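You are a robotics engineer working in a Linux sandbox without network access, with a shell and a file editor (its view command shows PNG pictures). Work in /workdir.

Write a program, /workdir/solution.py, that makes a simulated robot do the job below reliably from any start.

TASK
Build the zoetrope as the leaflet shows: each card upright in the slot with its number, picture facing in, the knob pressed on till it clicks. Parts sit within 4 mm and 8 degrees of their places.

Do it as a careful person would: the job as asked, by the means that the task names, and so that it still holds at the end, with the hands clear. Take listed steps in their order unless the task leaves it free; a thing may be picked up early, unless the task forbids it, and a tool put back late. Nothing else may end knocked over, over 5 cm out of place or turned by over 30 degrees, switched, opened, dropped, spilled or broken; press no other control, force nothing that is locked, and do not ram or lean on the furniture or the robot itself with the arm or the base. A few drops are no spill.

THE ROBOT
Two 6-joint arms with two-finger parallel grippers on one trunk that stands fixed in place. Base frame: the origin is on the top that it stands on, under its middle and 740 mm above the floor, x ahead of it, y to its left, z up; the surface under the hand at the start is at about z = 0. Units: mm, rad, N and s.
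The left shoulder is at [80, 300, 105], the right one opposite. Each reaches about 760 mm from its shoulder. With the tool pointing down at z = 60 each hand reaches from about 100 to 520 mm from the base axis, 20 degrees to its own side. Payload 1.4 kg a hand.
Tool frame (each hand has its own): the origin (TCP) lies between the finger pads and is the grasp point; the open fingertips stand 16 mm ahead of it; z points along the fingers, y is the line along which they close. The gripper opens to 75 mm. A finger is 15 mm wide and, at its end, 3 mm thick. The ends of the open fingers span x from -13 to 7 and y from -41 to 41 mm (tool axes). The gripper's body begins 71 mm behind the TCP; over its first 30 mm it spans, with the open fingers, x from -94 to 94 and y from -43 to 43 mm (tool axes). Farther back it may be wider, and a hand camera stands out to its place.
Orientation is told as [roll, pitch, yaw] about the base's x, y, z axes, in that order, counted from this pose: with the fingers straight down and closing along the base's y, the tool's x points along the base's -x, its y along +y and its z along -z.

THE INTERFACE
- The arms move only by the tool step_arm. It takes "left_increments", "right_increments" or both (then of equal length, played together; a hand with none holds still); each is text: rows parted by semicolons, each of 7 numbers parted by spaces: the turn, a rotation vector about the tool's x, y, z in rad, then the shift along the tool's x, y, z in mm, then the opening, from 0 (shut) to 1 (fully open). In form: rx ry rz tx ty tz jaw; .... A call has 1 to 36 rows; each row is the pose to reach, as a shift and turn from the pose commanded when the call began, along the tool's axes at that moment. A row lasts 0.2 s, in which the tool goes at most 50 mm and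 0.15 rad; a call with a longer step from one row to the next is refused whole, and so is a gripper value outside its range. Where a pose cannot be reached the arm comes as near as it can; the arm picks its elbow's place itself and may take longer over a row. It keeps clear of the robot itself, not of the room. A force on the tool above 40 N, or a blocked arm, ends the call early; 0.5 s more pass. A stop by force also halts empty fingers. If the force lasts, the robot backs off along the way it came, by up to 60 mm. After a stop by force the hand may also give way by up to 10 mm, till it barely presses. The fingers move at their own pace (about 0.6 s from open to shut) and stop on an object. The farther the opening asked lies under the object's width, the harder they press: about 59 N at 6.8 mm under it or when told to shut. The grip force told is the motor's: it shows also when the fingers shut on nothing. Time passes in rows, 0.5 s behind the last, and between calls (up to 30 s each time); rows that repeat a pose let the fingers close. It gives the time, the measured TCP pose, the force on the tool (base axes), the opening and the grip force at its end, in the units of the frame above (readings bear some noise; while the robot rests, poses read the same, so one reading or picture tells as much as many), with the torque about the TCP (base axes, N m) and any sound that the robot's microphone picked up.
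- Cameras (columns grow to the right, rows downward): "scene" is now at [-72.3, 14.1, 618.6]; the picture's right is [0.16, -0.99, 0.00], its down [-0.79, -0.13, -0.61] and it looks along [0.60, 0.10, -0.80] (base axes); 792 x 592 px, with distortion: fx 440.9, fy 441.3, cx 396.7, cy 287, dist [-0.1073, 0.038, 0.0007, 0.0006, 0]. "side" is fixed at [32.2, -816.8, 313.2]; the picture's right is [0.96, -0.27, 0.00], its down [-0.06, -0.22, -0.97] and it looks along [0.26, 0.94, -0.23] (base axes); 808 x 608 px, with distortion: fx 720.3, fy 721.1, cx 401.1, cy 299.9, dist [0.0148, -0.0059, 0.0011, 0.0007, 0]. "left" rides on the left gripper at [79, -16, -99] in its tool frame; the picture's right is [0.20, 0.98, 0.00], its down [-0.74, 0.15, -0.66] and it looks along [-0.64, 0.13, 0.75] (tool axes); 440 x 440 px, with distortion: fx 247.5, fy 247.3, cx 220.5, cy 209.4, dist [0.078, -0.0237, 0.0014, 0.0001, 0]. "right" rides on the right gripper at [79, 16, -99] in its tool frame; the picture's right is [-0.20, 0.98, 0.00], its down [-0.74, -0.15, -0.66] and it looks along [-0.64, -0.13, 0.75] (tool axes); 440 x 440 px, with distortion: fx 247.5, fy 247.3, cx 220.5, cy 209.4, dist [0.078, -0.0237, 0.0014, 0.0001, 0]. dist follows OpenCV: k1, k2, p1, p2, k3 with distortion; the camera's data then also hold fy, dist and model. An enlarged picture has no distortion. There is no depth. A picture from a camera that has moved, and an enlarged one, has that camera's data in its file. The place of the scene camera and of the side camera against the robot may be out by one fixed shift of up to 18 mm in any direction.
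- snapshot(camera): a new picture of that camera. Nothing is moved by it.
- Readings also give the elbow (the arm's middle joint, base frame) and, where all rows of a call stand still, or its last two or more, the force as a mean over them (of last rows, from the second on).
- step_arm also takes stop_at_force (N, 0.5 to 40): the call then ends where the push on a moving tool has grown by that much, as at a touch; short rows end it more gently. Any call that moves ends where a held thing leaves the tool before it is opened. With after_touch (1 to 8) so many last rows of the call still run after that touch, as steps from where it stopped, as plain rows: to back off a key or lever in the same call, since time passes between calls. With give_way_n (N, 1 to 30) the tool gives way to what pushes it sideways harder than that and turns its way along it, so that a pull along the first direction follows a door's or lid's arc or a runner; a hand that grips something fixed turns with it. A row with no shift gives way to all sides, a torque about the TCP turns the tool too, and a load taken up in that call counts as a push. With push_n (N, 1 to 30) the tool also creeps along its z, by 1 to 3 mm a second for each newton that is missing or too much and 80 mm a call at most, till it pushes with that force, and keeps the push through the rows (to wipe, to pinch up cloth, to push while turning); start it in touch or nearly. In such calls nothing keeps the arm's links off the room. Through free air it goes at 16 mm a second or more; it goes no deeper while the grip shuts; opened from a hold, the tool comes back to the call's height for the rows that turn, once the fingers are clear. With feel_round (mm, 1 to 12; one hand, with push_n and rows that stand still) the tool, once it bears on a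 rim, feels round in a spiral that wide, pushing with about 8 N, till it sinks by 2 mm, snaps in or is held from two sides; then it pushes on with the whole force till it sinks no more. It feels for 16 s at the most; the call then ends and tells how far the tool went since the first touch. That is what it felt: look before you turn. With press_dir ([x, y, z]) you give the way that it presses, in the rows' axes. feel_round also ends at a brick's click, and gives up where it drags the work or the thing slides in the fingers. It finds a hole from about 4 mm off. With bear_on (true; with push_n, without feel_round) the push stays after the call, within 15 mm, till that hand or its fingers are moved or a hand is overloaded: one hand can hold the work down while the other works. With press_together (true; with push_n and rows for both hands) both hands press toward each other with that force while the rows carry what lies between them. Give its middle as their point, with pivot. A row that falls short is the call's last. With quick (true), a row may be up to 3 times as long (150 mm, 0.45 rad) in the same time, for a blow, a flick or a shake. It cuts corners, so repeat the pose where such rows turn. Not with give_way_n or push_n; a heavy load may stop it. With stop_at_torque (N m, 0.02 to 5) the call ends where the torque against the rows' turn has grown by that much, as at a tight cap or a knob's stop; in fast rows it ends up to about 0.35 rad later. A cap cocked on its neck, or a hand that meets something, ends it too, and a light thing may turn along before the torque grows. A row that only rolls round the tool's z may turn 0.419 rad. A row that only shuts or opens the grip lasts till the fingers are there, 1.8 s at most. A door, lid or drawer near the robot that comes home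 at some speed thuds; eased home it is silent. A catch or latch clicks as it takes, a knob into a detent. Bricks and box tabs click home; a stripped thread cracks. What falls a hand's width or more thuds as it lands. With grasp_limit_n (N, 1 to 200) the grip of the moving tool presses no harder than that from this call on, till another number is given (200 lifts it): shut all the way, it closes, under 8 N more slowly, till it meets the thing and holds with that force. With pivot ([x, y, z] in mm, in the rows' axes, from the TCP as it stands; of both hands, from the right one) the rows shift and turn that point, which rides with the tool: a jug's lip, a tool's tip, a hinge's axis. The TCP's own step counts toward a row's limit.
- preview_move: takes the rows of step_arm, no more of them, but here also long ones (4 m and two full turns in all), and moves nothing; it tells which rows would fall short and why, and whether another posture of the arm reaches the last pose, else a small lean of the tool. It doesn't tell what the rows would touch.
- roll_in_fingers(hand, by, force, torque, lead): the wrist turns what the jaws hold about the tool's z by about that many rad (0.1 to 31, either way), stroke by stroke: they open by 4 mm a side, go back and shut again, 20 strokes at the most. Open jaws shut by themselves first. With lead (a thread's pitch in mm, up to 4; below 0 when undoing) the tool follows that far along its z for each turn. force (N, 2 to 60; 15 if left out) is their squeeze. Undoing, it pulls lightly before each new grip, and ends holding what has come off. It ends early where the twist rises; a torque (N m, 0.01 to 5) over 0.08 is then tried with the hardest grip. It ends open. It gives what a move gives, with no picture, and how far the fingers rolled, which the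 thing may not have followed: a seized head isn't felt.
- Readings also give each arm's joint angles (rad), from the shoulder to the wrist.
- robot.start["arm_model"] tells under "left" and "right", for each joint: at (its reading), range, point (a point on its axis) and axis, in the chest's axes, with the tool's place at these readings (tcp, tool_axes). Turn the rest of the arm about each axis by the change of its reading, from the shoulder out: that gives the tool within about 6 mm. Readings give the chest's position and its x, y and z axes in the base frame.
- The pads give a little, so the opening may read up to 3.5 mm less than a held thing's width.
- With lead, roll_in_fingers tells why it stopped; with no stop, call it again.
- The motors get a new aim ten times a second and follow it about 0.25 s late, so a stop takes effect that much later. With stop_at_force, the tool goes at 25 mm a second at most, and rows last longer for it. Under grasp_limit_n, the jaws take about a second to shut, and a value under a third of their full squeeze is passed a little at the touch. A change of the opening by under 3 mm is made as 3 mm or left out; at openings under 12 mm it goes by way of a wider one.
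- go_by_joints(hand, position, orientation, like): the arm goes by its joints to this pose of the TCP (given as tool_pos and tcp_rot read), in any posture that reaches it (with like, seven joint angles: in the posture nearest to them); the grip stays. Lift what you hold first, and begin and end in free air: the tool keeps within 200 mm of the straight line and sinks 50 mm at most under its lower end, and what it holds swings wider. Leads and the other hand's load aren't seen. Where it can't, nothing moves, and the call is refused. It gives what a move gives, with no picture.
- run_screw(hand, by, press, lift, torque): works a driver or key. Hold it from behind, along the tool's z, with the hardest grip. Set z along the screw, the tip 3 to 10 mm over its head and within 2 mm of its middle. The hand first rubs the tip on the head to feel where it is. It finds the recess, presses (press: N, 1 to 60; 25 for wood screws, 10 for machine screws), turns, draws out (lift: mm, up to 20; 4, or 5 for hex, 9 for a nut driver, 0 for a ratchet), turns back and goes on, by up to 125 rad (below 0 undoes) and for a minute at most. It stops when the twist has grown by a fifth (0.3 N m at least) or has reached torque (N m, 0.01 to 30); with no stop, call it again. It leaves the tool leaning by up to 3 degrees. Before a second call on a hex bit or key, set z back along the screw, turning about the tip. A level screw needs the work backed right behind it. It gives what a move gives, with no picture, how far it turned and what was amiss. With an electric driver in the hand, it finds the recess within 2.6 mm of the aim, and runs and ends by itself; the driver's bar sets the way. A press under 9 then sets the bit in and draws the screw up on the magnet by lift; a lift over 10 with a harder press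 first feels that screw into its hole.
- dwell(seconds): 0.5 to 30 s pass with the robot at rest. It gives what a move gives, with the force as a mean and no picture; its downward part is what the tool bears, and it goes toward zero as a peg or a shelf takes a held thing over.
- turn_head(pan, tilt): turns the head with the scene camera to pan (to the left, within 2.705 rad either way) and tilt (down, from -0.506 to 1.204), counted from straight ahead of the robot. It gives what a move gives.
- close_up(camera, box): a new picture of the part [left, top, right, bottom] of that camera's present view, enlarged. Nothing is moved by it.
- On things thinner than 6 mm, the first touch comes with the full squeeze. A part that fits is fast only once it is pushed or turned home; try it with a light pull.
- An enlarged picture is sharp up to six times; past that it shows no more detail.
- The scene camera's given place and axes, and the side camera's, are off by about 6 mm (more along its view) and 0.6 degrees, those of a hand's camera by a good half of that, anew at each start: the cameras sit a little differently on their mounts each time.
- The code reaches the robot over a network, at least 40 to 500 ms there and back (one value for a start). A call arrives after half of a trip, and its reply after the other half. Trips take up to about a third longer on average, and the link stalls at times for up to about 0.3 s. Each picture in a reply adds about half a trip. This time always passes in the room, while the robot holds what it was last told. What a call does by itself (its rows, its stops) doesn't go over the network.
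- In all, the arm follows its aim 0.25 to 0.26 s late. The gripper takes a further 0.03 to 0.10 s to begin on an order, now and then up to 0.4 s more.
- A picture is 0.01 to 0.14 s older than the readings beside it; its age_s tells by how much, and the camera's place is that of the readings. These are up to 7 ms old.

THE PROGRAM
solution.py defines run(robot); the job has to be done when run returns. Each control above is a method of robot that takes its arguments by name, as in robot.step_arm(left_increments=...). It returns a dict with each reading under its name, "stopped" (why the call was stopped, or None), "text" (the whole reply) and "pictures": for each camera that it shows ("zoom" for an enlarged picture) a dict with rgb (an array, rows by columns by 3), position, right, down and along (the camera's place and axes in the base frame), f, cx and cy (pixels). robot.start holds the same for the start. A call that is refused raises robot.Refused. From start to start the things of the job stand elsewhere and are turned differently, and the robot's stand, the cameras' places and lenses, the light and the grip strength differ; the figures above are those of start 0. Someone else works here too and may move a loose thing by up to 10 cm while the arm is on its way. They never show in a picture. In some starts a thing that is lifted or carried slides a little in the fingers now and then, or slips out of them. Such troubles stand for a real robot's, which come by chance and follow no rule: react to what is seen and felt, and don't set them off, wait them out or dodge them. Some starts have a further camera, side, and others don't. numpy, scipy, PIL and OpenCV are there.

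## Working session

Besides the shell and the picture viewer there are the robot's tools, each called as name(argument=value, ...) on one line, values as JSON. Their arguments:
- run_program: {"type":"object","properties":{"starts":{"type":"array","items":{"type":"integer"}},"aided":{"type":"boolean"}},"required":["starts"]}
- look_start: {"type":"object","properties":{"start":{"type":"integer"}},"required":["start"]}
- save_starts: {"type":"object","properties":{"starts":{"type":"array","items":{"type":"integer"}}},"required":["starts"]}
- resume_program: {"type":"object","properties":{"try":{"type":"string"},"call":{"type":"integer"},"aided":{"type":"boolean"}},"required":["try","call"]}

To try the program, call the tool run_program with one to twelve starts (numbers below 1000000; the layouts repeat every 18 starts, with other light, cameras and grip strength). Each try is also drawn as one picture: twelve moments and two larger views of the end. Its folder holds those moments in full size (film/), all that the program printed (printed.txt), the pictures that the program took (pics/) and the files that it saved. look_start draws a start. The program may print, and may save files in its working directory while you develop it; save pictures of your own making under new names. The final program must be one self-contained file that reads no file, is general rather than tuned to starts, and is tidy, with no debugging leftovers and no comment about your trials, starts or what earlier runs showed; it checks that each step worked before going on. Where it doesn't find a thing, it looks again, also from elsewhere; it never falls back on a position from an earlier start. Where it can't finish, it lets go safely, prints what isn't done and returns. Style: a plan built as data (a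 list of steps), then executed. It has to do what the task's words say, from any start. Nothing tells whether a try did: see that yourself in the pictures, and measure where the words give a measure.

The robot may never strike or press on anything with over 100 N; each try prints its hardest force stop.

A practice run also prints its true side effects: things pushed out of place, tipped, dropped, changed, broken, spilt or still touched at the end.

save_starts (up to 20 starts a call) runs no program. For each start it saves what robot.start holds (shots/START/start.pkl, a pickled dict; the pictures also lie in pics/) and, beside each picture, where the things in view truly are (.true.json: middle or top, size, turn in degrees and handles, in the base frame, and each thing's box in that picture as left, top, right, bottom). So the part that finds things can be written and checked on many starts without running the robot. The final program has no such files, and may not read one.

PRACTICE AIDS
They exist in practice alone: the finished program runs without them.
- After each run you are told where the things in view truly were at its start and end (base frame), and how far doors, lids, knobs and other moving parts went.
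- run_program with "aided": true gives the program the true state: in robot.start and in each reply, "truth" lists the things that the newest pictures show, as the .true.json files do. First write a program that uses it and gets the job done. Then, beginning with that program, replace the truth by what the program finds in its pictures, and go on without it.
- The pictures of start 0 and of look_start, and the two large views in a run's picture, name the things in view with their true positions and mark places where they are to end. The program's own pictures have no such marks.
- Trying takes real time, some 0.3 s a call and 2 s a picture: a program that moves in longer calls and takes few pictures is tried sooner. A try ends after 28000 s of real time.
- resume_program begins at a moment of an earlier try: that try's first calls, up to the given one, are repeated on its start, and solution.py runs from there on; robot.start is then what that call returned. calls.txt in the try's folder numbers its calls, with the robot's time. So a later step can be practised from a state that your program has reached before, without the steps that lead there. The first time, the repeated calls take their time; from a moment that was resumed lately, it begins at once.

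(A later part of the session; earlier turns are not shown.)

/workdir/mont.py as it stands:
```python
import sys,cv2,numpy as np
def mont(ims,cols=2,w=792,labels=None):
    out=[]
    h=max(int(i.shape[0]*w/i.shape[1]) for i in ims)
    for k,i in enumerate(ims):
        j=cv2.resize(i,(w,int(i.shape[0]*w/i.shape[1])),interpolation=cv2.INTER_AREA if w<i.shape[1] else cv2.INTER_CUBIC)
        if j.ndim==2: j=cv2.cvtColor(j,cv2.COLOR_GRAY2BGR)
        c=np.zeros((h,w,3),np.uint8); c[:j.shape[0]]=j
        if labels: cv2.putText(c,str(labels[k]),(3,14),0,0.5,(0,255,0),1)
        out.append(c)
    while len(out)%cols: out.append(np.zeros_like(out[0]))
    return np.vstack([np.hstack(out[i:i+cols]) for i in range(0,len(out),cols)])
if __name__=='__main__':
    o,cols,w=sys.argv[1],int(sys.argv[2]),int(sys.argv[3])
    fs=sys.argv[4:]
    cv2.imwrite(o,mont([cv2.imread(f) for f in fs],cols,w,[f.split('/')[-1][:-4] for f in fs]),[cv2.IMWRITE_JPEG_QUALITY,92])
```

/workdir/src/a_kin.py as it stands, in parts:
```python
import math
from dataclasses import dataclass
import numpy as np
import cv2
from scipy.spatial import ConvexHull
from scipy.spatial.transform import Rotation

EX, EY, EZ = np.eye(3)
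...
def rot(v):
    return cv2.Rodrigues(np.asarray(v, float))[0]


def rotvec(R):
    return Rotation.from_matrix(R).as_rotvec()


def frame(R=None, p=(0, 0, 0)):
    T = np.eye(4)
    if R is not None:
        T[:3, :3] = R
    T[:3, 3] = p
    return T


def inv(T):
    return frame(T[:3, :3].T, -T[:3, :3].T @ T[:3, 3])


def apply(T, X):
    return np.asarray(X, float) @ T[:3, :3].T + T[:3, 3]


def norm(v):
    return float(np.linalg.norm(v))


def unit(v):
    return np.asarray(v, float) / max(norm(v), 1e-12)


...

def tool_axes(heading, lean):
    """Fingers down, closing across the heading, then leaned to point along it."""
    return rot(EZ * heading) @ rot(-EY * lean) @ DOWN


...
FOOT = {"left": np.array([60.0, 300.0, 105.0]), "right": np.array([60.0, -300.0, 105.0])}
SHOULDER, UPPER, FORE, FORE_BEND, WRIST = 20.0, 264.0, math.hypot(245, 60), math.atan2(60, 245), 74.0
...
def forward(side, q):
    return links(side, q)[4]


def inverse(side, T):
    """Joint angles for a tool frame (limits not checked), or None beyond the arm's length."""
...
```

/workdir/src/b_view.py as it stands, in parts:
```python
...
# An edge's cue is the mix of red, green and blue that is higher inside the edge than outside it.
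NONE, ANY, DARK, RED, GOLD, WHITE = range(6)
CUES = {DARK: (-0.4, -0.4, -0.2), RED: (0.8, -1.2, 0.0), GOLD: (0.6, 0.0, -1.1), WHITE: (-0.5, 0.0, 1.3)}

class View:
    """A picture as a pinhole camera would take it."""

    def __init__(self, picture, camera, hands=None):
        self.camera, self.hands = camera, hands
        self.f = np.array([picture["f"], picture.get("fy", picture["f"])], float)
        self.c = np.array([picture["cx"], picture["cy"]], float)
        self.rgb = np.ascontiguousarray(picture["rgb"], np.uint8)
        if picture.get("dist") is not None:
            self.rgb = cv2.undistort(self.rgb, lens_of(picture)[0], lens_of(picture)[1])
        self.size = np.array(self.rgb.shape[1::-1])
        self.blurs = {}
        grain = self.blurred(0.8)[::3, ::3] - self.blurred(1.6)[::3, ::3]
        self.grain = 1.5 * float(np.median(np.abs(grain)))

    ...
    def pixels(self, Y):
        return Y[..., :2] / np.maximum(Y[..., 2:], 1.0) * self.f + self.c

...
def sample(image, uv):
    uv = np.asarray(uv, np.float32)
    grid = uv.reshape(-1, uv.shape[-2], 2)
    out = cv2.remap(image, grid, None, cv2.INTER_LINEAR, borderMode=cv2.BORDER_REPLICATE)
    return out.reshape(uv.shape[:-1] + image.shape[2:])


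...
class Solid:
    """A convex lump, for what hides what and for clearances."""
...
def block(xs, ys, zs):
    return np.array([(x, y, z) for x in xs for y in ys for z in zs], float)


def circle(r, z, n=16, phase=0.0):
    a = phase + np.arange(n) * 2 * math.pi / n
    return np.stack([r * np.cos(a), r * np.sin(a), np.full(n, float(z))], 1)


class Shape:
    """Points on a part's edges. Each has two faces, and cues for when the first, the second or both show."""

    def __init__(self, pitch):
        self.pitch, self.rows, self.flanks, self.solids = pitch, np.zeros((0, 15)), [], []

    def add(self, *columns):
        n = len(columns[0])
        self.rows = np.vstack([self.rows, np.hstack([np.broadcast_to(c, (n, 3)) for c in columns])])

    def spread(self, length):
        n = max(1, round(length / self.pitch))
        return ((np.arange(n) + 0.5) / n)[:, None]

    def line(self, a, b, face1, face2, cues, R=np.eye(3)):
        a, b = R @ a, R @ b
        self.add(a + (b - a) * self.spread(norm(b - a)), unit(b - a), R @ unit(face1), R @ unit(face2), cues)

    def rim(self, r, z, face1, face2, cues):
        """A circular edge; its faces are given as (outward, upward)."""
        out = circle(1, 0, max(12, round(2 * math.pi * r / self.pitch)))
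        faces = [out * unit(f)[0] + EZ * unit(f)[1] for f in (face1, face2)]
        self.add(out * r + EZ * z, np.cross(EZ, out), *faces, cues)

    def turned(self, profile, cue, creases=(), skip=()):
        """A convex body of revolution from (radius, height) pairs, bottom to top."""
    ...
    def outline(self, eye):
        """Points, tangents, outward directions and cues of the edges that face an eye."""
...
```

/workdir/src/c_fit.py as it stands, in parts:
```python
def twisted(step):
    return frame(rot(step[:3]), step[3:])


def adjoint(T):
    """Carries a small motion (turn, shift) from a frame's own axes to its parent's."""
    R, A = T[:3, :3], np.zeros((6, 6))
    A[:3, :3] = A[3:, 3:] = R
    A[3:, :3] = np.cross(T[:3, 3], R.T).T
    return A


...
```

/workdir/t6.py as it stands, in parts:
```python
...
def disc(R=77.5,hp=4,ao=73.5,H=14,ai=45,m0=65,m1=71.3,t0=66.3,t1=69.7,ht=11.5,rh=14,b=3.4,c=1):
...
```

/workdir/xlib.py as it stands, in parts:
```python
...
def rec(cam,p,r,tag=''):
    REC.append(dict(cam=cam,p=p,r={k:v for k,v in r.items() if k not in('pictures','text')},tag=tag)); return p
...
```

View /workdir/start0/pics/000_scene.png

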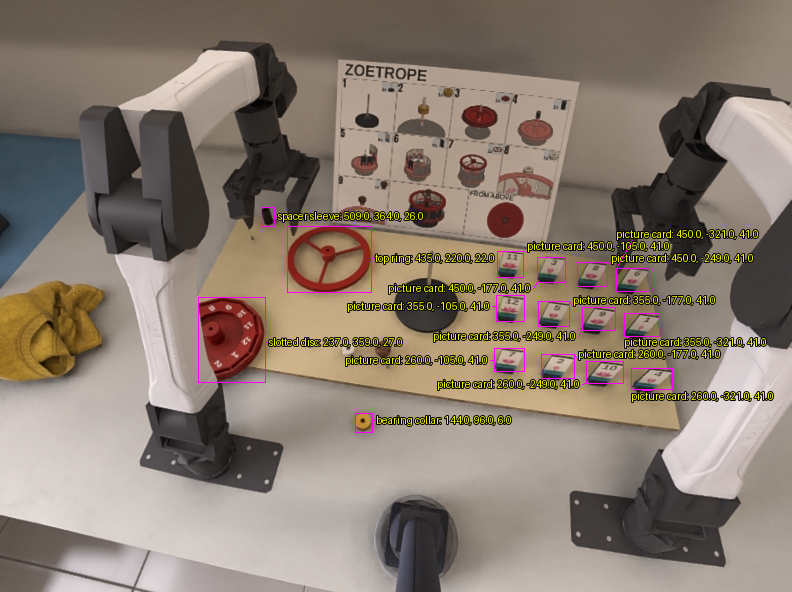

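```bash
cd /workdir && cat t5.py | head -30; python3 - <<'E'
import pickle,cv2,numpy as np
from mont import mont
R=pickle.load(open('runs/004_start0/rec.pkl','rb'))
print([(i,r['cam'],r['tag']) for i,r in enumerate(R) if i>=48])
print(R[50]['r'])
cv2.imwrite('v/a.jpg',mont([R[i]['p']['rgb'][...,::-1] for i in (52,94,102,101)],2,600))
E
```

```text
from t3 import *
R=pickle.load(open('runs/004_start0/rec.pkl','rb'))
B=frame(None,O0)
CT={}
for cam,idx in(('scene',(102,104)),('side',(103,105))):
    C=camera_frame(R[idx[0]]['p']); M=inv(C)@B; A=adjoint(inv(B)@C); cov=A@np.diag(np.array([.02]*3+[15]*3)**2)@A.T
    for i in idx:
        m=match_outline(View(R[i]['p'],cam),M,cov,lambda M:rack.outline(inv(M)[:3,3])); M=m.M; cov=np.linalg.inv(np.linalg.inv(cov)+m.information)
    CT[cam]=B@inv(M)
def true_cam(i):
    r=R[i]
    if r['cam'] in CT: return CT[r['cam']]
    T=pose_of('left',r['r']); q=inverse('left',T)
    return forward('left',q+np.array([1.9,13.6,1.1,22.4,-0.3,-26.5])/1000)@twisted(np.array([-.0151,.0009,.0435,-6.1,3.2,-1.5]))@inv(T)@camera_frame(r['p'])
def plane(i,o,ex,ey,xr,yr,s,grid=10,C=None):
    v=View(R[i]['p'],''); C=true_cam(i) if C is None else C
    xs=np.arange(xr[0],xr[1],1/s); ys=np.arange(yr[1],yr[0],-1/s)
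    X=np.array(o,float)+xs[None,:,None]*ex+ys[:,None,None]*ey
    im=sample(v.rgb,v.pixels(apply(inv(C),X)))[...,::-1].copy()
    im=(255*(im/255.)**.7).astype(np.uint8); ov=im.copy()
    for x in range(-200,200,grid):
        cv2.line(ov,(int((x-xr[0])*s),0),(int((x-xr[0])*s),2000),(255,255,0),1); cv2.putText(im,str(x),(int((x-xr[0])*s),len(ys)-3),0,.35,(255,0,0))
        cv2.line(ov,(0,int((yr[1]-x)*s)),(2000,int((yr[1]-x)*s)),(255,255,0),1); cv2.putText(im,str(x),(0,int((yr[1]-x)*s)),0,.35,(255,0,0))
    return cv2.addWeighted(im,.75,ov,.25,0)
def vert(i,o,w,h,s,grid=10):
    d=np.array(o)-true_cam(i)[:3,3]; return plane(i,o,unit(np.cross(d,EZ)),EZ,(-w,w),h,s,grid)
def tri(obs):
    A=0;b=0
    for i,uv in obs:
        C=true_cam(i); d=unit(C[:3,:3]@View(R[i]['p'],'').rays(uv)); N=np.eye(3)-np.outer(d,d); A=A+N;b=b+N@C[:3,3]
[(48, 'scene', 'scene'), (49, 'left', 'disc'), (50, 'left', 'discz'), (51, 'left', 'slot'), (52, 'left', 'slotz'), (53, 'left', 'slot'), (54, 'left', 'slotz'), (55, 'left', 'sleeve'), (56, 'left', 'sleevez'), (57, 'left', 'sleeve'), (58, 'left', 'sleevez'), (59, 'left', 'ring'), (60, 'left', 'ringz'), (61, 'left', 'ringz'), (62, 'left', 'ring'), (63, 'left', 'ringz'), (64, 'left', 'stand'), (65, 'left', 'standz'), (66, 'left', 'tip'), (67, 'left', 'tipz'), (68, 'left', 'knob'), (69, 'left', 'knobz'), (70, 'left', 'knob'), (71, 'left', 'knobz'), (72, 'left', 'washer'), (73, 'left', 'washerz'), (74, 'left', 'washer'), (75, 'left', 'washerz'), (76, 'left', 'collar'), (77, 'left', 'collarz'), (78, 'left', 'jaw'), (79, 'left', 'jawz'), (80, 'left', 'jaw'), (81, 'left', 'jawz'), (82, 'left', 'jaw'), (83, 'left', 'jawz'), (84, 'left', 'jaw'), (85, 'left', 'jawz'), (86, 'right', 'jaw'), (87, 'right', 'jawz'), (88, 'right', 'jaw'), (89, 'right', 'jawz'), (90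, 'right', 'jaw'), (91, 'right', 'jawz'), (92, 'right', 'jaw'), (93, 'right', 'jawz'), (94, 'scene', 'scenez'), (95, 'side', 'sidez'), (96, 'scene', 'scenez'), (97, 'side', 'sidez'), (98, 'scene', 'scenez'), (99, 'side', 'sidez'), (100, 'scene', 'scenez'), (101, 'side', 'sidez'), (102, 'scene', 'scenez'), (103, 'side', 'sidez'), (104, 'scene', 'scenez'), (105, 'side', 'sidez'), (106, 'scene', 'scenez'), (107, 'side', 'sidez')]
{'stopped': None, 'time_s': 167.2, 'left_tool_pos': [207.7, 367.8, 134.9], 'left_tcp_rot': [0.0, -0.091, 0.276], 'left_ft_force': [3.2, 1.8, 1.6], 'left_mean force': [1.96, 1.8, 1.29], 'left_wrist_torque': [0.01, -0.02, 0.06], 'left_width': 75.2, 'left_grasp_force': 0.0, 'left_joint angles': [-0.407, -0.335, 0.0, 2.051, 1.335, 1.56, -0.131], 'left_elbow': [-1.0, 274.1, 354.0], 'right_tool_pos': [229.8, -520.1, 260.0], 'right_tcp_rot': [-0.004, -0.599, -0.904], 'right_ft_force': [-1.0, 1.3, -4.5], 'right_mean force': [-1.33, 2.21, -3.69], 'right_wrist_torque': [-0.04, 0.0, -0.04], 'right_width': 75.2, 'right_grasp_force': 0.0, 'right_joint angles': [-0.915, -0.237, 0.0, 1.545, 1.236, 1.567, -0.009], 'right_elbow': [34.1, -267.1, 362.0], "left joints allow a turn about the tool's z of": [2.094, -2.443], 'chest position': [-0.2, -0.0, 104.8], 'chest axes': [[1.0, 0.0, 0.0], [0.0, 1.0, 0.0], [0.0, 0.0, 1.0]], 'head pan, tilt': [0.159, 0.92], 'truth': [{'name': 'bearing collar', 'centre': [144.0, 96.0, 6.0], 'size': [24.0, 24.0, 12.0], 'yaw': -127.0, 'tilt': 0, 'foot_top_z': [0.0, 12.0]}, {'name': 'slotted disc', 'centre': [237.0, 359.0, 27.0], 'size': [155.0, 155.0, 34.0], 'yaw': 148.0, 'tilt': 0, 'foot_top_z': [10.0, 44.0]}, {'name': 'spacer sleeve', 'centre': [509.0, 364.0, 26.0], 'size': [18.0, 18.0, 33.0], 'yaw': 141.0, 'tilt': 0, 'foot_top_z': [10.0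, 43.0]}, {'name': 'picture card', 'centre': [260.0, -105.0, 41.0], 'size': [32.0, 3.0, 62.0], 'yaw': -90.0, 'tilt': 0, 'foot_top_z': [10.0, 72.0]}, {'name': 'picture card', 'centre': [260.0, -177.0, 41.0], 'size': [32.0, 3.0, 62.0], 'yaw': -90.0, 'tilt': 0, 'foot_top_z': [10.0, 72.0]}, {'name': 'picture card', 'centre': [260.0, -249.0, 41.0], 'size': [32.0, 3.0, 62.0], 'yaw': -90.0, 'tilt': 0, 'foot_top_z': [10.0, 72.0]}, {'name': 'picture card', 'centre': [260.0, -321.0, 41.0], 'size': [32.0, 3.0, 62.0], 'yaw': -90.0, 'tilt': 0, 'foot_top_z': [10.0, 72.0]}, {'name': 'picture card', 'centre': [355.0, -105.0, 41.0], 'size': [32.0, 3.0, 62.0], 'yaw': -90.0, 'tilt': 0, 'foot_top_z': [10.0, 72.0]}, {'name': 'picture card', 'centre': [355.0, -177.0, 41.0], 'size': [32.0, 3.0, 62.0], 'yaw': -90.0, 'tilt': 0, 'foot_top_z': [10.0, 72.0]}, {'name': 'picture card', 'centre': [355.0, -249.0, 41.0], 'size': [32.0, 3.0, 62.0], 'yaw': -90.0, 'tilt': 0, 'foot_top_z': [10.0, 72.0]}, {'name': 'picture card', 'centre': [355.0, -321.0, 41.0], 'size': [32.0, 3.0, 62.0], 'yaw': -90.0, 'tilt': 0, 'foot_top_z': [10.0, 72.0]}, {'name': 'picture card', 'centre': [450.0, -105.0, 41.0], 'size': [32.0, 3.0, 62.0], 'yaw': -90.0, 'tilt': 0, 'foot_top_z': [10.0, 72.0]}, {'name': 'picture card', 'centre': [450.0, -177.0, 41.0], 'size': [32.0, 3.0, 62.0], 'yaw': -90.0, 'tilt': 0, 'foot_top_z': [10.0, 72.0]}, {'name': 'picture card', 'centre': [450.0, -249.0, 41.0], 'size': [32.0, 3.0, 62.0], 'yaw': -90.0, 'tilt': 0, 'foot_top_z': [10.0, 72.0]}, {'name': 'picture card', 'centre': [450.0, -321.0, 41.0], 'size': [32.0, 3.0, 62.0], 'yaw': -90.0, 'tilt': 0, 'foot_top_z': [10.0, 72.0]}, {'name': 'top ring', 'centre': [435.0, 220.0, 22.0], 'size': [156.0, 156.0, 24.0], 'yaw': -90.0, 'tilt': 0, 'foot_top_z': [10.0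, 34.0]}]}
```

View /workdir/v/a.jpg

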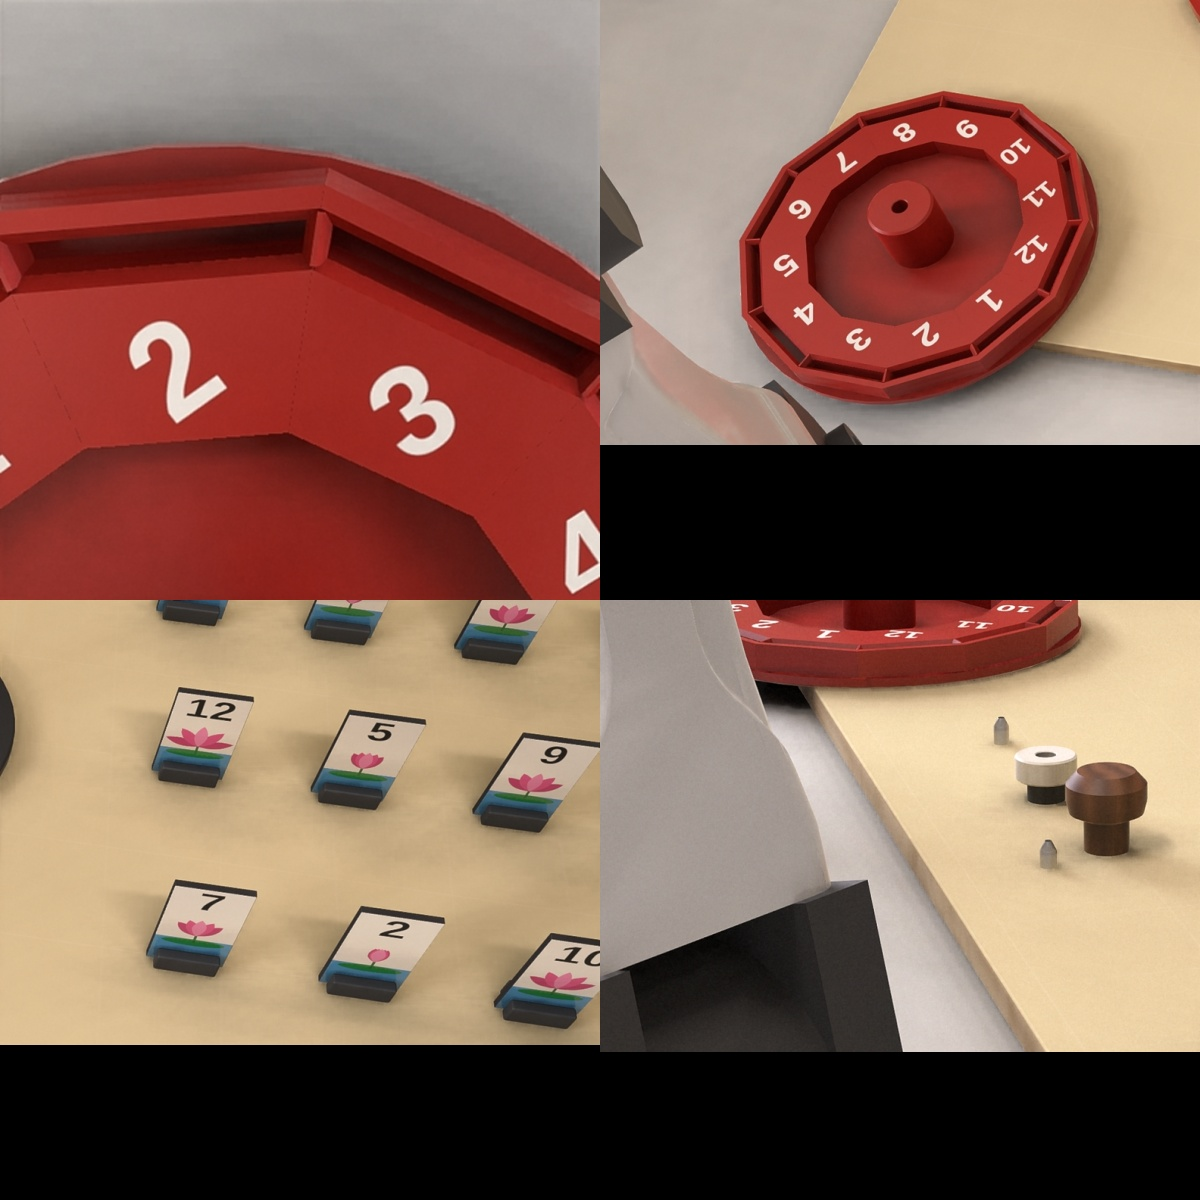

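```bash
cd /workdir && cat > t12.py <<'E'
from t3 import *
R=pickle.load(open('runs/004_start0/rec.pkl','rb')); Ms=pickle.load(open('v/discM.pkl','rb'))
s=12; xs=np.arange(-66,66,1/s); X=np.stack(np.meshgrid(xs,-xs)+(np.full((len(xs),)*2,13.1),),-1)
ims=[]
for i,M in ((50,Ms[0]),(94,Ms[3])):
    v=View(R[i]['p'],''); im=sample(v.rgb.astype(np.float32),v.pixels(apply(M,X))); g=cv2.GaussianBlur(im[...,1],(0,0),1.5)
    r=np.hypot(X[...,0],X[...,1]); band=(r>46)&(r<64); th=(np.median(g[band])+np.percentile(g[band],97))/2
    m=((g>th)&band).astype(np.uint8); ims.append(m*255)
    out=[]
    for n in range(1,13):
        a=np.radians(90-30*(n-1)); k=(m>0)&(np.hypot(X[...,0]-54*np.cos(a),X[...,1]-54*np.sin(a))<13); P=X[k]
        if len(P): c=(P.min(0)+P.max(0))/2; out.append([n,*c[:2],*np.ptp(P,axis=0)[:2],np.hypot(*c[:2]),c[0]-54*np.cos(a),c[1]-54*np.sin(a)])
    print(np.array(out).round(2))
cv2.imwrite('v/a.jpg',mont(ims,2,500)); pickle.dump((X,ims),open('v/digits.pkl','wb'))
E
python3 t12.py
```

```text
[[  1.   -0.2  55.2   7.8  11.3  55.2  -0.2   1.2]
 [  2.   27.1  47.8   7.8  11.2  54.9   0.1   1. ]
 [  3.   47.4  27.4   7.8  11.2  54.7   0.6   0.4]
 [  4.   54.9  -0.4   8.8  11.3  54.9   0.9  -0.4]
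 [  5.   47.5 -28.    7.8  11.2  55.2   0.7  -1. ]
 [  6.   26.9 -48.3   7.7  11.2  55.3  -0.1  -1.5]
 [  7.   -0.7 -55.7   7.8  11.4  55.7  -0.7  -1.7]
 [  8.  -28.4 -48.    7.8  11.2  55.8  -1.4  -1.3]
 [  9.  -48.6 -27.6   7.9  11.2  55.9  -1.9  -0.6]
 [ 10.  -55.4  -0.   13.2   9.2  55.4  -1.4  -0. ]
 [ 11.  -48.2  27.7  13.2   9.1  55.6  -1.4   0.7]
 [ 12.  -28.   47.9  13.2   9.2  55.5  -1.    1.1]]
[[  1.   -0.2  54.9   7.4  11.1  54.9  -0.2   0.9]
 [  2.   27.   47.6   7.6  11.   54.7   0.    0.8]
 [  3.   47.3  27.5   7.6  11.   54.7   0.5   0.5]
 [  4.   54.9  -0.1   8.6  11.1  54.9   0.9  -0.1]
 [  5.   47.7 -27.8   7.8  11.   55.2   0.9  -0.8]
 [  6.   27.4 -48.1   7.5  11.   55.4   0.4  -1.3]
 [  7.   -0.1 -55.8   7.5  11.2  55.8  -0.1  -1.8]
 [  8.  -27.7 -48.3   7.6  11.   55.7  -0.7  -1.6]
 [  9.  -48.  -28.2   7.6  11.   55.6  -1.2  -1.2]
 [ 10.  -54.9  -0.7  12.8   9.   54.9  -0.9  -0.7]
 [ 11.  -47.9  27.   13.    8.9  55.   -1.1   0. ]
 [ 12.  -27.9  47.4  12.8   9.   55.   -0.9   0.7]]
```

View /workdir/v/a.jpg

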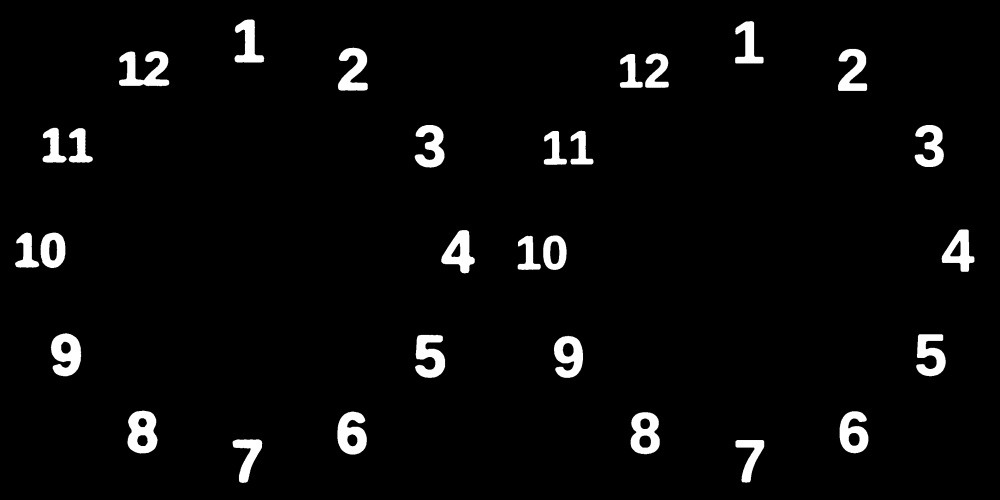

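```bash
cd /workdir && cat > t13.py <<'E'
import pickle,cv2,numpy as np
X,ims=pickle.load(open('v/digits.pkl','rb')); m=ims[1]
out={}
for n in range(1,11):
    a=np.radians(90-30*(n-1)); k=(m>0)&(np.hypot(X[...,0]-54*np.cos(a),X[...,1]-54*np.sin(a))<13)
    if n==10: k&=X[...,0]>-54.8
    P=X[k]; c=(P.min(0)+P.max(0))/2; h=9 if n==10 else 11
    if n==10: print(c)
    cs,_=cv2.findContours(k.astype(np.uint8),cv2.RETR_CCOMP,cv2.CHAIN_APPROX_NONE); s=[]
    for C in cs:
        C=cv2.approxPolyDP(C,2.6*h/11,True)[:,0]; Q=(X[C[:,1],C[:,0]]-c)[:,:2]/h*25+12.5
        Q=np.clip(np.round(Q),0,25).astype(int); Q=Q[(Q!=np.roll(Q,1,0)).any(1)]
        s.append(''.join(chr(97+x)+chr(97+y) for x,y in Q)); print(n,cv2.contourArea(Q.astype(np.float32),True),end=';')
    out[n%10]=' '.join(s)
print()
for k in range(10): print('    "%s",'%out[k])
for n in (10,11,12):
    a=np.radians(90-30*(n-1)); k=(m>0)&(np.hypot(X[...,0]-54*np.cos(a),X[...,1]-54*np.sin(a))<13); N,l=cv2.connectedComponents(k.astype(np.uint8))
    print([((X[l==j].min(0)+X[l==j].max(0))/2)[0]-55*np.cos(a)+.15 for j in range(1,N)])
E
python3 t13.py
```

```text
1 197.0;2 242.0;3 221.0;4 265.0;4 -27.0;5 261.0;6 300.5;6 -43.5;7 178.5;8 353.5;8 -42.0;8 -26.0;9 300.0;9 -42.0;[-51.54166667  -0.66666667  13.1       ]
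10 355.0;10 -103.0;
    "lziyfveqejfeibkaoarctevivputtwpz lvovqrqipgnelekfjkjs",
    "pzkzeverjuktkejeedeauavaveqepfpy",
    "iyfwesjslunvpupropfgedebeauavbvelflguovquvtxqz",
    "lzhxetfsislvnvpupqopkpklpkqiqgoemekfiheheffcibpatcvfvjrnuquusyoz",
    "oznydjdgnfoeoasatewgwitktz osokijik",
    "gzfyeljllmomqkqhpfnekfiheheffdiblaqbudvgvkuntpqrmrkqkulvtvuytz",
    "lzixfuepejfgiclaoarbudvgvkunrqnqjpjsmvouqtttuurypz lmomqkqgofmejhjk",
    "uzfzeyewfvpujhiciamanbpkvvvy",
    "lzhyfverhnekegeehboasbvevksnuqvutwry llolqkqgoelejgjj mvovptpqnplpkrku",
    "ozlzhxfveseohkjjmjpkqjpgnelejgfgffgckanarcufvjvqtvsx mvouqsponmkojqku",
[np.float64(-3.183333333333769), np.float64(3.6083333333325114)]
[np.float64(-3.6352694585233736), np.float64(3.3647305414762285)]
[np.float64(3.066666666664337), np.float64(-3.7250000000019434)]
```

```bash
cd /workdir && python3 - <<'E'
import re
s=open('src/b_view.py').read()
s=s.replace('''NONE, ANY, DARK, RED, GOLD, WHITE = range(6)
CUES = {DARK: (-0.4, -0.4, -0.2), RED: (0.8, -1.2, 0.0), GOLD: (0.6, 0.0, -1.1), WHITE: (-0.5, 0.0, 1.3)}''','''NONE, ANY, DARK, RED, GOLD, WHITE, BUFF = range(7)
CUES = {DARK: (-0.4, -0.4, -0.2), RED: (0.8, -1.2, 0.0), GOLD: (0.6, 0.0, -1.1), WHITE: (-0.5, 0.0, 1.3), BUFF: (0.75, 0.75, -1.5)}''')
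s=s.replace('''    def __init__(self, picture, camera, hands=None):
        self.camera, self.hands = camera, hands
''','''    def __init__(self, picture, camera):
        self.camera = camera
''')
s=s.replace('''        self.pitch, self.rows, self.flanks, self.solids = pitch, np.zeros((0, 15)), [], []
''','''        self.pitch, self.rows, self.flanks, self.solids = pitch, np.zeros((0, 15)), [], []

    @cached_property
    def cloud(self):
        """Points that stand for the part in clearances and in framing pictures."""
        points = np.vstack([solid.corners for solid in self.solids] + [self.rows[:, :3]])
        return points[np.unique(np.floor(points / 4), axis=0, return_index=True)[1]]

    @cached_property
    def middle(self):
        return (self.cloud.min(0) + self.cloud.max(0)) / 2

    @cached_property
    def radius(self):
        return float(np.linalg.norm(self.cloud - self.middle, axis=1).max())
''')
s=s.replace('''    def rim(self, r''','''    def painted(self, a, b, face, cue):
        """A border between colours on a flat face; the cue's inside lies left of the way from a to b."""
        out = 0.01 * unit(np.cross(np.subtract(b, a), face))
        self.line(a, b, face - out, face + out, (NONE, NONE, cue))

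    def rim(self, r''')
s=s.replace('''class Shape:''','''def rod(a, b, r, rings=2):
    return apply(pointing(a, b), np.vstack([circle(r, z, 8) for z in np.linspace(0, math.dist(a, b), rings)]))


class Shape:''')
open('src/b_view.py','w').write(s)
s=open('src/a_kin.py').read()
s=s.replace("from dataclasses import dataclass\n","from dataclasses import dataclass\nfrom functools import cached_property, lru_cache\nfrom itertools import product\n\n")
s=s.replace('''def tool_axes(''','''def pointing(a, b):
    """A frame at a whose z points to b."""
    z = unit(np.subtract(b, a))
    x = unit(np.cross(EY if abs(z[1]) < 0.9 else EX, z))
    return frame(np.array([x, np.cross(z, x), z]).T, a)


def spun(angle):
    return frame(rot(EZ * angle))


def raised(T, height):
    return frame(None, EZ * height) @ T


def blend(A, B, share):
    step = inv(A) @ B
    return A @ frame(rot(rotvec(step[:3, :3]) * share), step[:3, 3] * share)


def bearing(v):
    return math.atan2(v[1], v[0])


def tilt(T):
    return math.acos(max(-1.0, min(1.0, T[2, 2])))


def tool_axes(''')
open('src/a_kin.py','w').write(s)
E
cat > src/d_kit.py <<'E'


# ---------------------------------------------------------------- the kit (mm; each part's origin is the middle of its foot)

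BOARD_HALF, BOARD_THICK = np.array([160.0, 400.0]), 10.0
SPINDLE_TIP = 140.2
SLOT_ANGLE, SLOT_RADIUS, SLOT_FLOOR, DISC_TOP, NUMBER_RADIUS = math.pi / 6, 68.1, 4.2, 13.4, 55.0
CARD_HEIGHT = 62.0
NUMBERS = range(1, 13)
CARDS = [f"card {n}" for n in NUMBERS]

# Outlines of the digits 0 to 9, as (x, y) pairs of letters on a grid from a to z.
DIGITS = (
    "lziyfveqejfeibkaoarctevivputtwpz lvovqrqipgnelekfjkjs",
    "pzkzeverkukeeeeavavepe",
    "iyfwesjslunvpupropfgedeavavekelguovquvtxqz",
    "lzhxesislvnvpupqopkpklpkqiqgoemekfihehfcibpatcvfvjrnuquusyoz",
    "oznydjdfofoasasfwfwjtjtz osojij",
    "fzeljllmomqkqhpfnekfihehfdiblaqbudvgvktpqrmrkqkvuvuz",
    "lzixfuepejfgiclaoarbudvgvkunrqnqjpjsmvouqtuurypz lmomqkqgofmejhjk",
    "vzezevqvjhianapkvv",
    "lzhyfverhnekegeehboasbvevksnuqvutwry llolqkqgoelejgjj mvovptpqnplpkrku",
    "ozlzhxfveseohkmjqkpgnelejgfggckanarcufvjvqtvsx mvouqsponmkojqku",
)


def numeral(n, height):
    """Closed outlines of a number around the origin, with the ink on their left."""
    text = str(n)
    return [((np.array(list(loop.encode())).reshape(-1, 2) - 109.5) / 25 + (0.77 * (k - (len(text) - 1) / 2), 0)) * height
            for k, digit in enumerate(text) for loop in DIGITS[int(digit)].split()]


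def slot_frame(n):
    """Where card n stands in the disc. A card's picture faces along its -x."""
    return spun(math.pi / 2 - SLOT_ANGLE * (n - 1)) @ frame(None, (SLOT_RADIUS, 0, SLOT_FLOOR))


def dial():
    return [loop + slot_frame(n)[:2, 0] * NUMBER_RADIUS for n in NUMBERS for loop in numeral(n, 11 if n < 10 else 9)]


def bored(shape, r, z):
    shape.rim(r, z, (0, 1), (-1, 0), (ANY, NONE, ANY))
    return shape


def bush_shape(cue, r, height, bore):
    shape = Shape(1.0)
    shape.turned([(r - 0.6, 0), (r, 0.6), (r, height - 0.6), (r - 0.6, height)], cue, creases=(3,))
    return bored(shape, bore, height)


def knob_shape():
    shape = Shape(1.0)
    shape.turned([(6.95, 0), (6.95, 12.15)], DARK, skip=(1,))
    shape.turned([(11.55, 12.15), (12.5, 20.9), (8.96, 25)], ANY)
    return shape


def stand_shape():
    shape = Shape(2.5)
    shape.turned([(54.8, 0), (54.8, 6.6), (53.85, 8), (10.9, 16.2)], DARK, skip=(3,))
    shape.turned([(11.3, 16.2), (11.3, 22)], ANY, skip=(0, 1))
    shape.turned([(3, z) for z in np.linspace(22, 137.1, 12)] + [(1.1, SPINDLE_TIP)], ANY, skip=range(11))
    return shape


def band(shape, inner, outer, low, high, pieces):
    half = math.tan(math.pi / pieces)
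    piece = np.array([(r, s * r * half, z) for r in (inner, outer) for s in (-1, 1) for z in (low, high)])
    shape.solids += [Solid(apply(spun(2 * math.pi * k / pieces), piece)) for k in range(pieces)]


def ring_shape():
    shape = Shape(2.5)
    shape.rim(77.35, 0, (0, -1), (1, 0), (RED, RED, NONE))
    shape.rim(77.35, 9, (1, 0), (0, 1), (RED, RED, NONE))
    shape.rim(63.9, 9, (0, 1), (-1, 0), (RED, NONE, NONE))
    shape.turned([(12.75, 5.4), (12.75, 23.2), (11.95, 24)], RED, creases=(2,), skip=(0,))
    band(shape, 64, 76.6, 0, 9, 18)
    for k in range(3):
        turn = rot(EZ * math.radians(30 + 120 * k))
        shape.solids.append(Solid(block((12, 64), (-2.87, 2.87), (5.4, 8.75)) @ turn.T))
        for s in (-1, 1):
            shape.line((16, 2.87 * s, 8.75), (58, 2.87 * s, 8.75), EZ, EY * s, (RED, NONE, NONE), turn)
    return bored(shape, 3.2, 24)


def disc_shape():
    shape = Shape(3.0)
    shape.turned([(77.4, 0), (77.4, SLOT_FLOOR)], RED)
    shape.turned([(13.95, SLOT_FLOOR), (13.95, 33), (12.95, 34)], ANY, creases=(2,), skip=(0,))
    band(shape, 46, 74, SLOT_FLOOR, DISC_TOP, 12)
    for k in range(12):
        for x, y, face in ((74, 18, EX), (46, 11, -EX), (64.85, 14, (1, 0, 0.6)), (71.5, 14, (-1, 0, 0.6))):
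            shape.line((x, -y, DISC_TOP), (x, y, DISC_TOP), EZ, face, (RED, NONE, RED), rot(EZ * k * SLOT_ANGLE))
    for loop in dial():
        for a, b in zip(loop, np.roll(loop, 1, 0)):
            if math.dist(a, b) > 1.5:
                shape.painted((*a, DISC_TOP + 0.2), (*b, DISC_TOP + 0.2), EZ, RED)
    return bored(shape, 3.2, 34)


def card_shape():
    shape, water = Shape(1.5), 20.8
    for s, cues in ((-1, (WHITE, DARK, WHITE)), (1, (DARK, DARK, NONE))):
        shape.line((1.5 * s, -16, CARD_HEIGHT), (1.5 * s, 16, CARD_HEIGHT), EX * s, EZ, cues)
        shape.line((1.5 * s, -16, 0), (1.5 * s, 16, 0), EX * s, -EZ, (ANY, ANY, NONE))
        for t in (-1, 1):
            shape.line((1.5 * s, 16 * t, water), (1.5 * s, 16 * t, CARD_HEIGHT), EX * s, EY * t, cues)
            shape.line((1.5 * s, 16 * t, 0), (1.5 * s, 16 * t, water), EX * s, EY * t, (ANY, ANY, NONE))
        shape.painted((-1.5, 12 * s - 3.5, water), (-1.5, 12 * s + 3.5, water), -EX, DARK)
    shape.pitch = 0.6
    for t, s in product((-1, 1), repeat=2):
        z = CARD_HEIGHT * (s > 0)
        shape.line((-0.9, 16 * t, z), (0.9, 16 * t, z), EY * t, EZ * s, (DARK, DARK, NONE))
    shape.solids.append(Solid(block((-1.5, 1.5), (-16, 16), (0, CARD_HEIGHT))))
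    return shape


def board_shape():
    """The board that the kit lies on; its origin is the middle of its top."""
    shape = Shape(8.0)
    for k in range(4):
        x, y = BOARD_HALF[::-1] if k % 2 else BOARD_HALF
        shape.line((x, -y, 0), (x, y, 0), EZ, EX, (BUFF, NONE, NONE), rot(EZ * k * math.pi / 2))
        shape.line((x, -y, -BOARD_THICK), (x, y, -BOARD_THICK), EX, -EZ, (BUFF, NONE, NONE), rot(EZ * k * math.pi / 2))
    shape.solids.append(Solid(block(*np.outer(BOARD_HALF, (-1, 1)), (-BOARD_THICK, 0))))
    return shape


def plain_shape(*lumps):
    shape = Shape(1.0)
    shape.solids = [Solid(corners) for corners in lumps]
    return shape


@dataclass(frozen=True)
class Part:
    shape: Shape
    width: float            # across the grip
    grip: float             # height of the grip over the foot
    height: float
    seat: float = 0.0       # height of the foot over the stand's, once built in
    reversible: bool = False


PARTS = {
    "collar": Part(bush_shape(GOLD, 11.85, 12, 3.5), 23.8, 9, 12, 22, True),
    "disc": Part(disc_shape(), 28, 22, 34, 34),
    "sleeve": Part(bush_shape(DARK, 8.92, 32.8, 3.2), 18, 19, 32.8, 68, True),
    "ring": Part(ring_shape(), 25.6, 19.5, 24, 96),
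    "washer": Part(bush_shape(WHITE, 9.92, 7.8, 3.3), 20, 5, 7.8, 120, True),
    "knob": Part(knob_shape(), 25, 19.5, 25, 128),
    **dict.fromkeys(CARDS, Part(card_shape(), 3, 51, CARD_HEIGHT)),
}
BOARD, STAND = board_shape(), stand_shape()
HOLDER = plain_shape(block((-6, 6), (-13, 0, 13), (0, 10)))
PEG = plain_shape(rod((0, 0, 0), (0, 0, 9), 2.5))
PEG_PLACES = ((-110, 175, 0), (-110, 110, 0), (-125, 45, 0), (100, 350, 0))
LEAFLET = plain_shape([(175 + 0.56 * z + x, y, z - 10) for x in (0, 4) for y in range(-220, 221, 20) for z in range(0, 281, 20)])
MAST = plain_shape(rod((0, 0, 0), (0, 0, 30), 55), rod((0, 0, 0), (0, 0, 600), 30, 24))


# ---------------------------------------------------------------- the hands (tool frame)

SIDES = {"left": 1, "right": -1}
FULL_OPENING = 75.0
PAD = np.array([-0.5, 0.0, 11.5])
LINKS = [plain_shape(rod((0, 0, -30), (0, 0, length + 30), r, 9)) for length, r in ((UPPER, 42), (FORE, 55), (WRIST, 42))]


def other(side):
    return "left" if side == "right" else "right"


@lru_cache(maxsize=200)
def hand_shape(width):
    shape = plain_shape(block((-105, -50, 5), (-43, 0, 43), (-95, -62)), rod((-44, 0, -95), (-44, 0, -190), 33, 3))
    levels = ((17.2, -6.7, 2.8), (-10, -30.4, 7.7), (-35, -54, 18.1), (-62, -97, 35))
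    for s in (-1, 1):
        def at(x, y, z):
            return np.array([x, s * (width / 2 + y), z])
        cues = (DARK, DARK, NONE)
        shape.line(at(4.43, -0.2, 16.68), at(-5.71, -0.2, 16.68), -s * EY, EZ, cues)
        shape.line(at(-6.71, -0.2, 16.68), at(-39.2, 1.18, -20), -s * EY, (-1, 0, 1), cues)
        shape.line(at(5.43, 3.2, 15), at(5.43, 7.65, -9.8), EX, (0, s, 0.2), cues)
        shape.line(at(5.43, 7.65, -9.8), at(5.43, 18.1, -35), EX, (0, s, 0.5), cues)
        shape.line(at(5.43, -0.2, 15), at(5.43, 1.18, -20), EX, -s * EY, cues)
        for pair in zip(levels, levels[1:]):
            shape.solids.append(Solid([at(x, y, z) for z, back, thick in pair for x in (back, 5.43) for y in (0.6 - 0.04 * z, thick)]))
    return shape


def camera_shape(side):
    y = -17 * SIDES[side]
    return plain_shape(block((72, 104), (y - 13, y + 13), (-131, -99)), rod((87, y, -125), (-17, 0, -135), 8, 5))
E
cat > src/e_belief.py <<'E'


# ---------------------------------------------------------------- what is known of where things are

def doubt_of(turn, shift):
    """A pose's covariance from the deviations of its turn (rad) and shift (mm), each one number or three."""
    return np.diag(np.concatenate([np.broadcast_to(turn, 3), np.broadcast_to(shift, 3)]).astype(float) ** 2)


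class Belief:
    """A tree of frames with one joint covariance of their errors (a Kalman filter).

    An arm is the chain foot, joints (with unknown offsets), wrist, hand. The hand's own link stands for play, and is
    forgotten as the arm moves.
    """
    PLAY, DRIFT = doubt_of(0.004, 0.7), doubt_of(0.007, 2.5)

    def __init__(self):
        self.parent, self.place, self.rows, self.shape = {}, {}, {}, {}
        self.joints, self.offsets = {}, {}
        self.P = np.zeros((0, 0))

    def put(self, name, parent, T, doubt=doubt_of(0, 0), shape=None):
        if name not in self.rows:
            self.rows[name] = slice(len(self.P), len(self.P) + 6)
            self.P = np.pad(self.P, (0, 6))
        self.P[self.rows[name]] = self.P[:, self.rows[name]] = 0
        self.parent[name], self.place[name] = parent, T
        self.loosen(name, doubt)
        if shape:
            self.shape[name] = shape

    def put_arm(self, side, q, mount):
        self.joints[side], self.offsets[side] = q, np.zeros(6)
        self.put(side + " foot", None, frame(None, FOOT[side]), doubt_of(0.008, 3))
        self.put(side + " joints", side + " foot", None, doubt_of(0.02, 0.03))
        self.put(side + " wrist", side + " joints", frame(), doubt_of(0.03, 6))
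        self.put(side, side + " wrist", frame(), self.PLAY)
        self.put(side + " camera", side, mount, doubt_of(0.005, (2.5, 2.5, 4.5)))

    def loosen(self, name, doubt):
        self.P[self.rows[name], self.rows[name]] += doubt

    def moved(self, side, q):
        way, self.joints[side] = norm(q - self.joints[side]), q
        kept = math.exp(-way / 0.12)
        self.P[self.rows[side]] *= kept
        self.P[:, self.rows[side]] *= kept
        self.place[side] = blend(frame(), self.place[side], kept)
        self.loosen(side, self.PLAY * (1 - kept ** 2))
        self.loosen(side + " wrist", self.DRIFT * min(way, 1.5) * min(3 * way, 1))

    def link(self, name):
        if self.place[name] is not None:
            return self.place[name]
        side = name.split()[0]
        return frame(None, -FOOT[side]) @ forward(side, self.joints[side] + self.offsets[side])

    def at(self, name):
        return frame() if name is None else self.at(self.parent[name]) @ self.link(name)

    def rates(self, name):
        """How a frame moves, in its own axes, with each error of the state."""
        if name is None:
            return np.zeros((6, len(self.P)))
        J, own = adjoint(inv(self.link(name))) @ self.rates(self.parent[name]), np.eye(6)
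        if self.place[name] is None:
            side = name.split()[0]
            q = self.joints[side] + self.offsets[side]
            steps = [inv(forward(side, q)) @ forward(side, q + 1e-5 * axis) for axis in own]
            own = np.array([[S[2, 1], S[0, 2], S[1, 0], *S[:3, 3]] for S in steps]).T / 1e-5
        J[:, self.rows[name]] += own
        return J

    def between(self, base, name):
        T = inv(self.at(base)) @ self.at(name)
        return T, self.rates(name) - adjoint(inv(T)) @ self.rates(base)

    def deviation(self, base, name):
        """How far (mm) a frame's origin may well be from where it is thought to be against another."""
        J = self.between(base, name)[1][3:]
        return math.sqrt(max(np.linalg.eigvalsh(J @ self.P @ J.T)[-1], 0))

    def attach(self, name, parent):
        self.place[name], J = self.between(parent, name)
        self.parent[name] = parent
        self.P[self.rows[name]] = J @ self.P
        self.P[:, self.rows[name]] = self.P @ J.T

    def learn(self, J, information, pull, noise):
        gain = self.P @ J.T @ np.linalg.inv(np.eye(6) + information @ (J @ self.P @ J.T + noise))
        self.P = self.P - gain @ information @ (J @ self.P)
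        self.P = (self.P + self.P.T) / 2
        change = gain @ pull
        for name, rows in self.rows.items():
            if self.place[name] is None:
                self.offsets[name.split()[0]] += change[rows]
            else:
                self.place[name] = self.place[name] @ twisted(change[rows])

    def assume(self, base, name, T, doubt):
        """Takes it that a frame lies at T in another, give or take `doubt`."""
        now, J = self.between(base, name)
        step = inv(now) @ T
        information = np.linalg.inv(doubt)
        self.learn(J, information, information @ np.concatenate([rotvec(step[:3, :3]), step[:3, 3]]), 0)

    def joints_for(self, side, T):
        """The joint readings at which a hand truly is at T, or None."""
        tool = self.place[side + " wrist"] @ self.place[side]
        q = inverse(side, frame(None, FOOT[side]) @ inv(self.place[side + " foot"]) @ T @ inv(tool))
        return None if q is None else q - self.offsets[side]
E
python3 - <<'E'
import time
t=time.time()
for f in 'a_kin b_view c_fit d_kit e_belief'.split(): exec(open(f'/workdir/src/{f}.py').read())
print(time.time()-t,{k:(len(p.shape.rows),len(p.shape.cloud)) for k,p in PARTS.items()},len(STAND.cloud),len(BOARD.cloud),len(LEAFLET.cloud))
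t=time.time();h=hand_shape(20.);print(time.time()-t,len(h.rows),len(h.outline(np.array([79,-17,-99.]))[0])); h.solids=[];print(len(h.outline(np.array([79,-17,-99.]))[0]))
E
```

```text
0.321286678314209 {'collar': (312, 68), 'disc': (1053, 784), 'sleeve': (236, 44), 'ring': (725, 554), 'washer': (263, 44), 'knob': (252, 80), 'card 1': (270, 95), 'card 2': (270, 95), 'card 3': (270, 95), 'card 4': (270, 95), 'card 5': (270, 95), 'card 6': (270, 95), 'card 7': (270, 95), 'card 8': (270, 95), 'card 9': (270, 95), 'card 10': (270, 95), 'card 11': (270, 95), 'card 12': (270, 95)} 364 566 690
0.0017638206481933594 292 198
198
```

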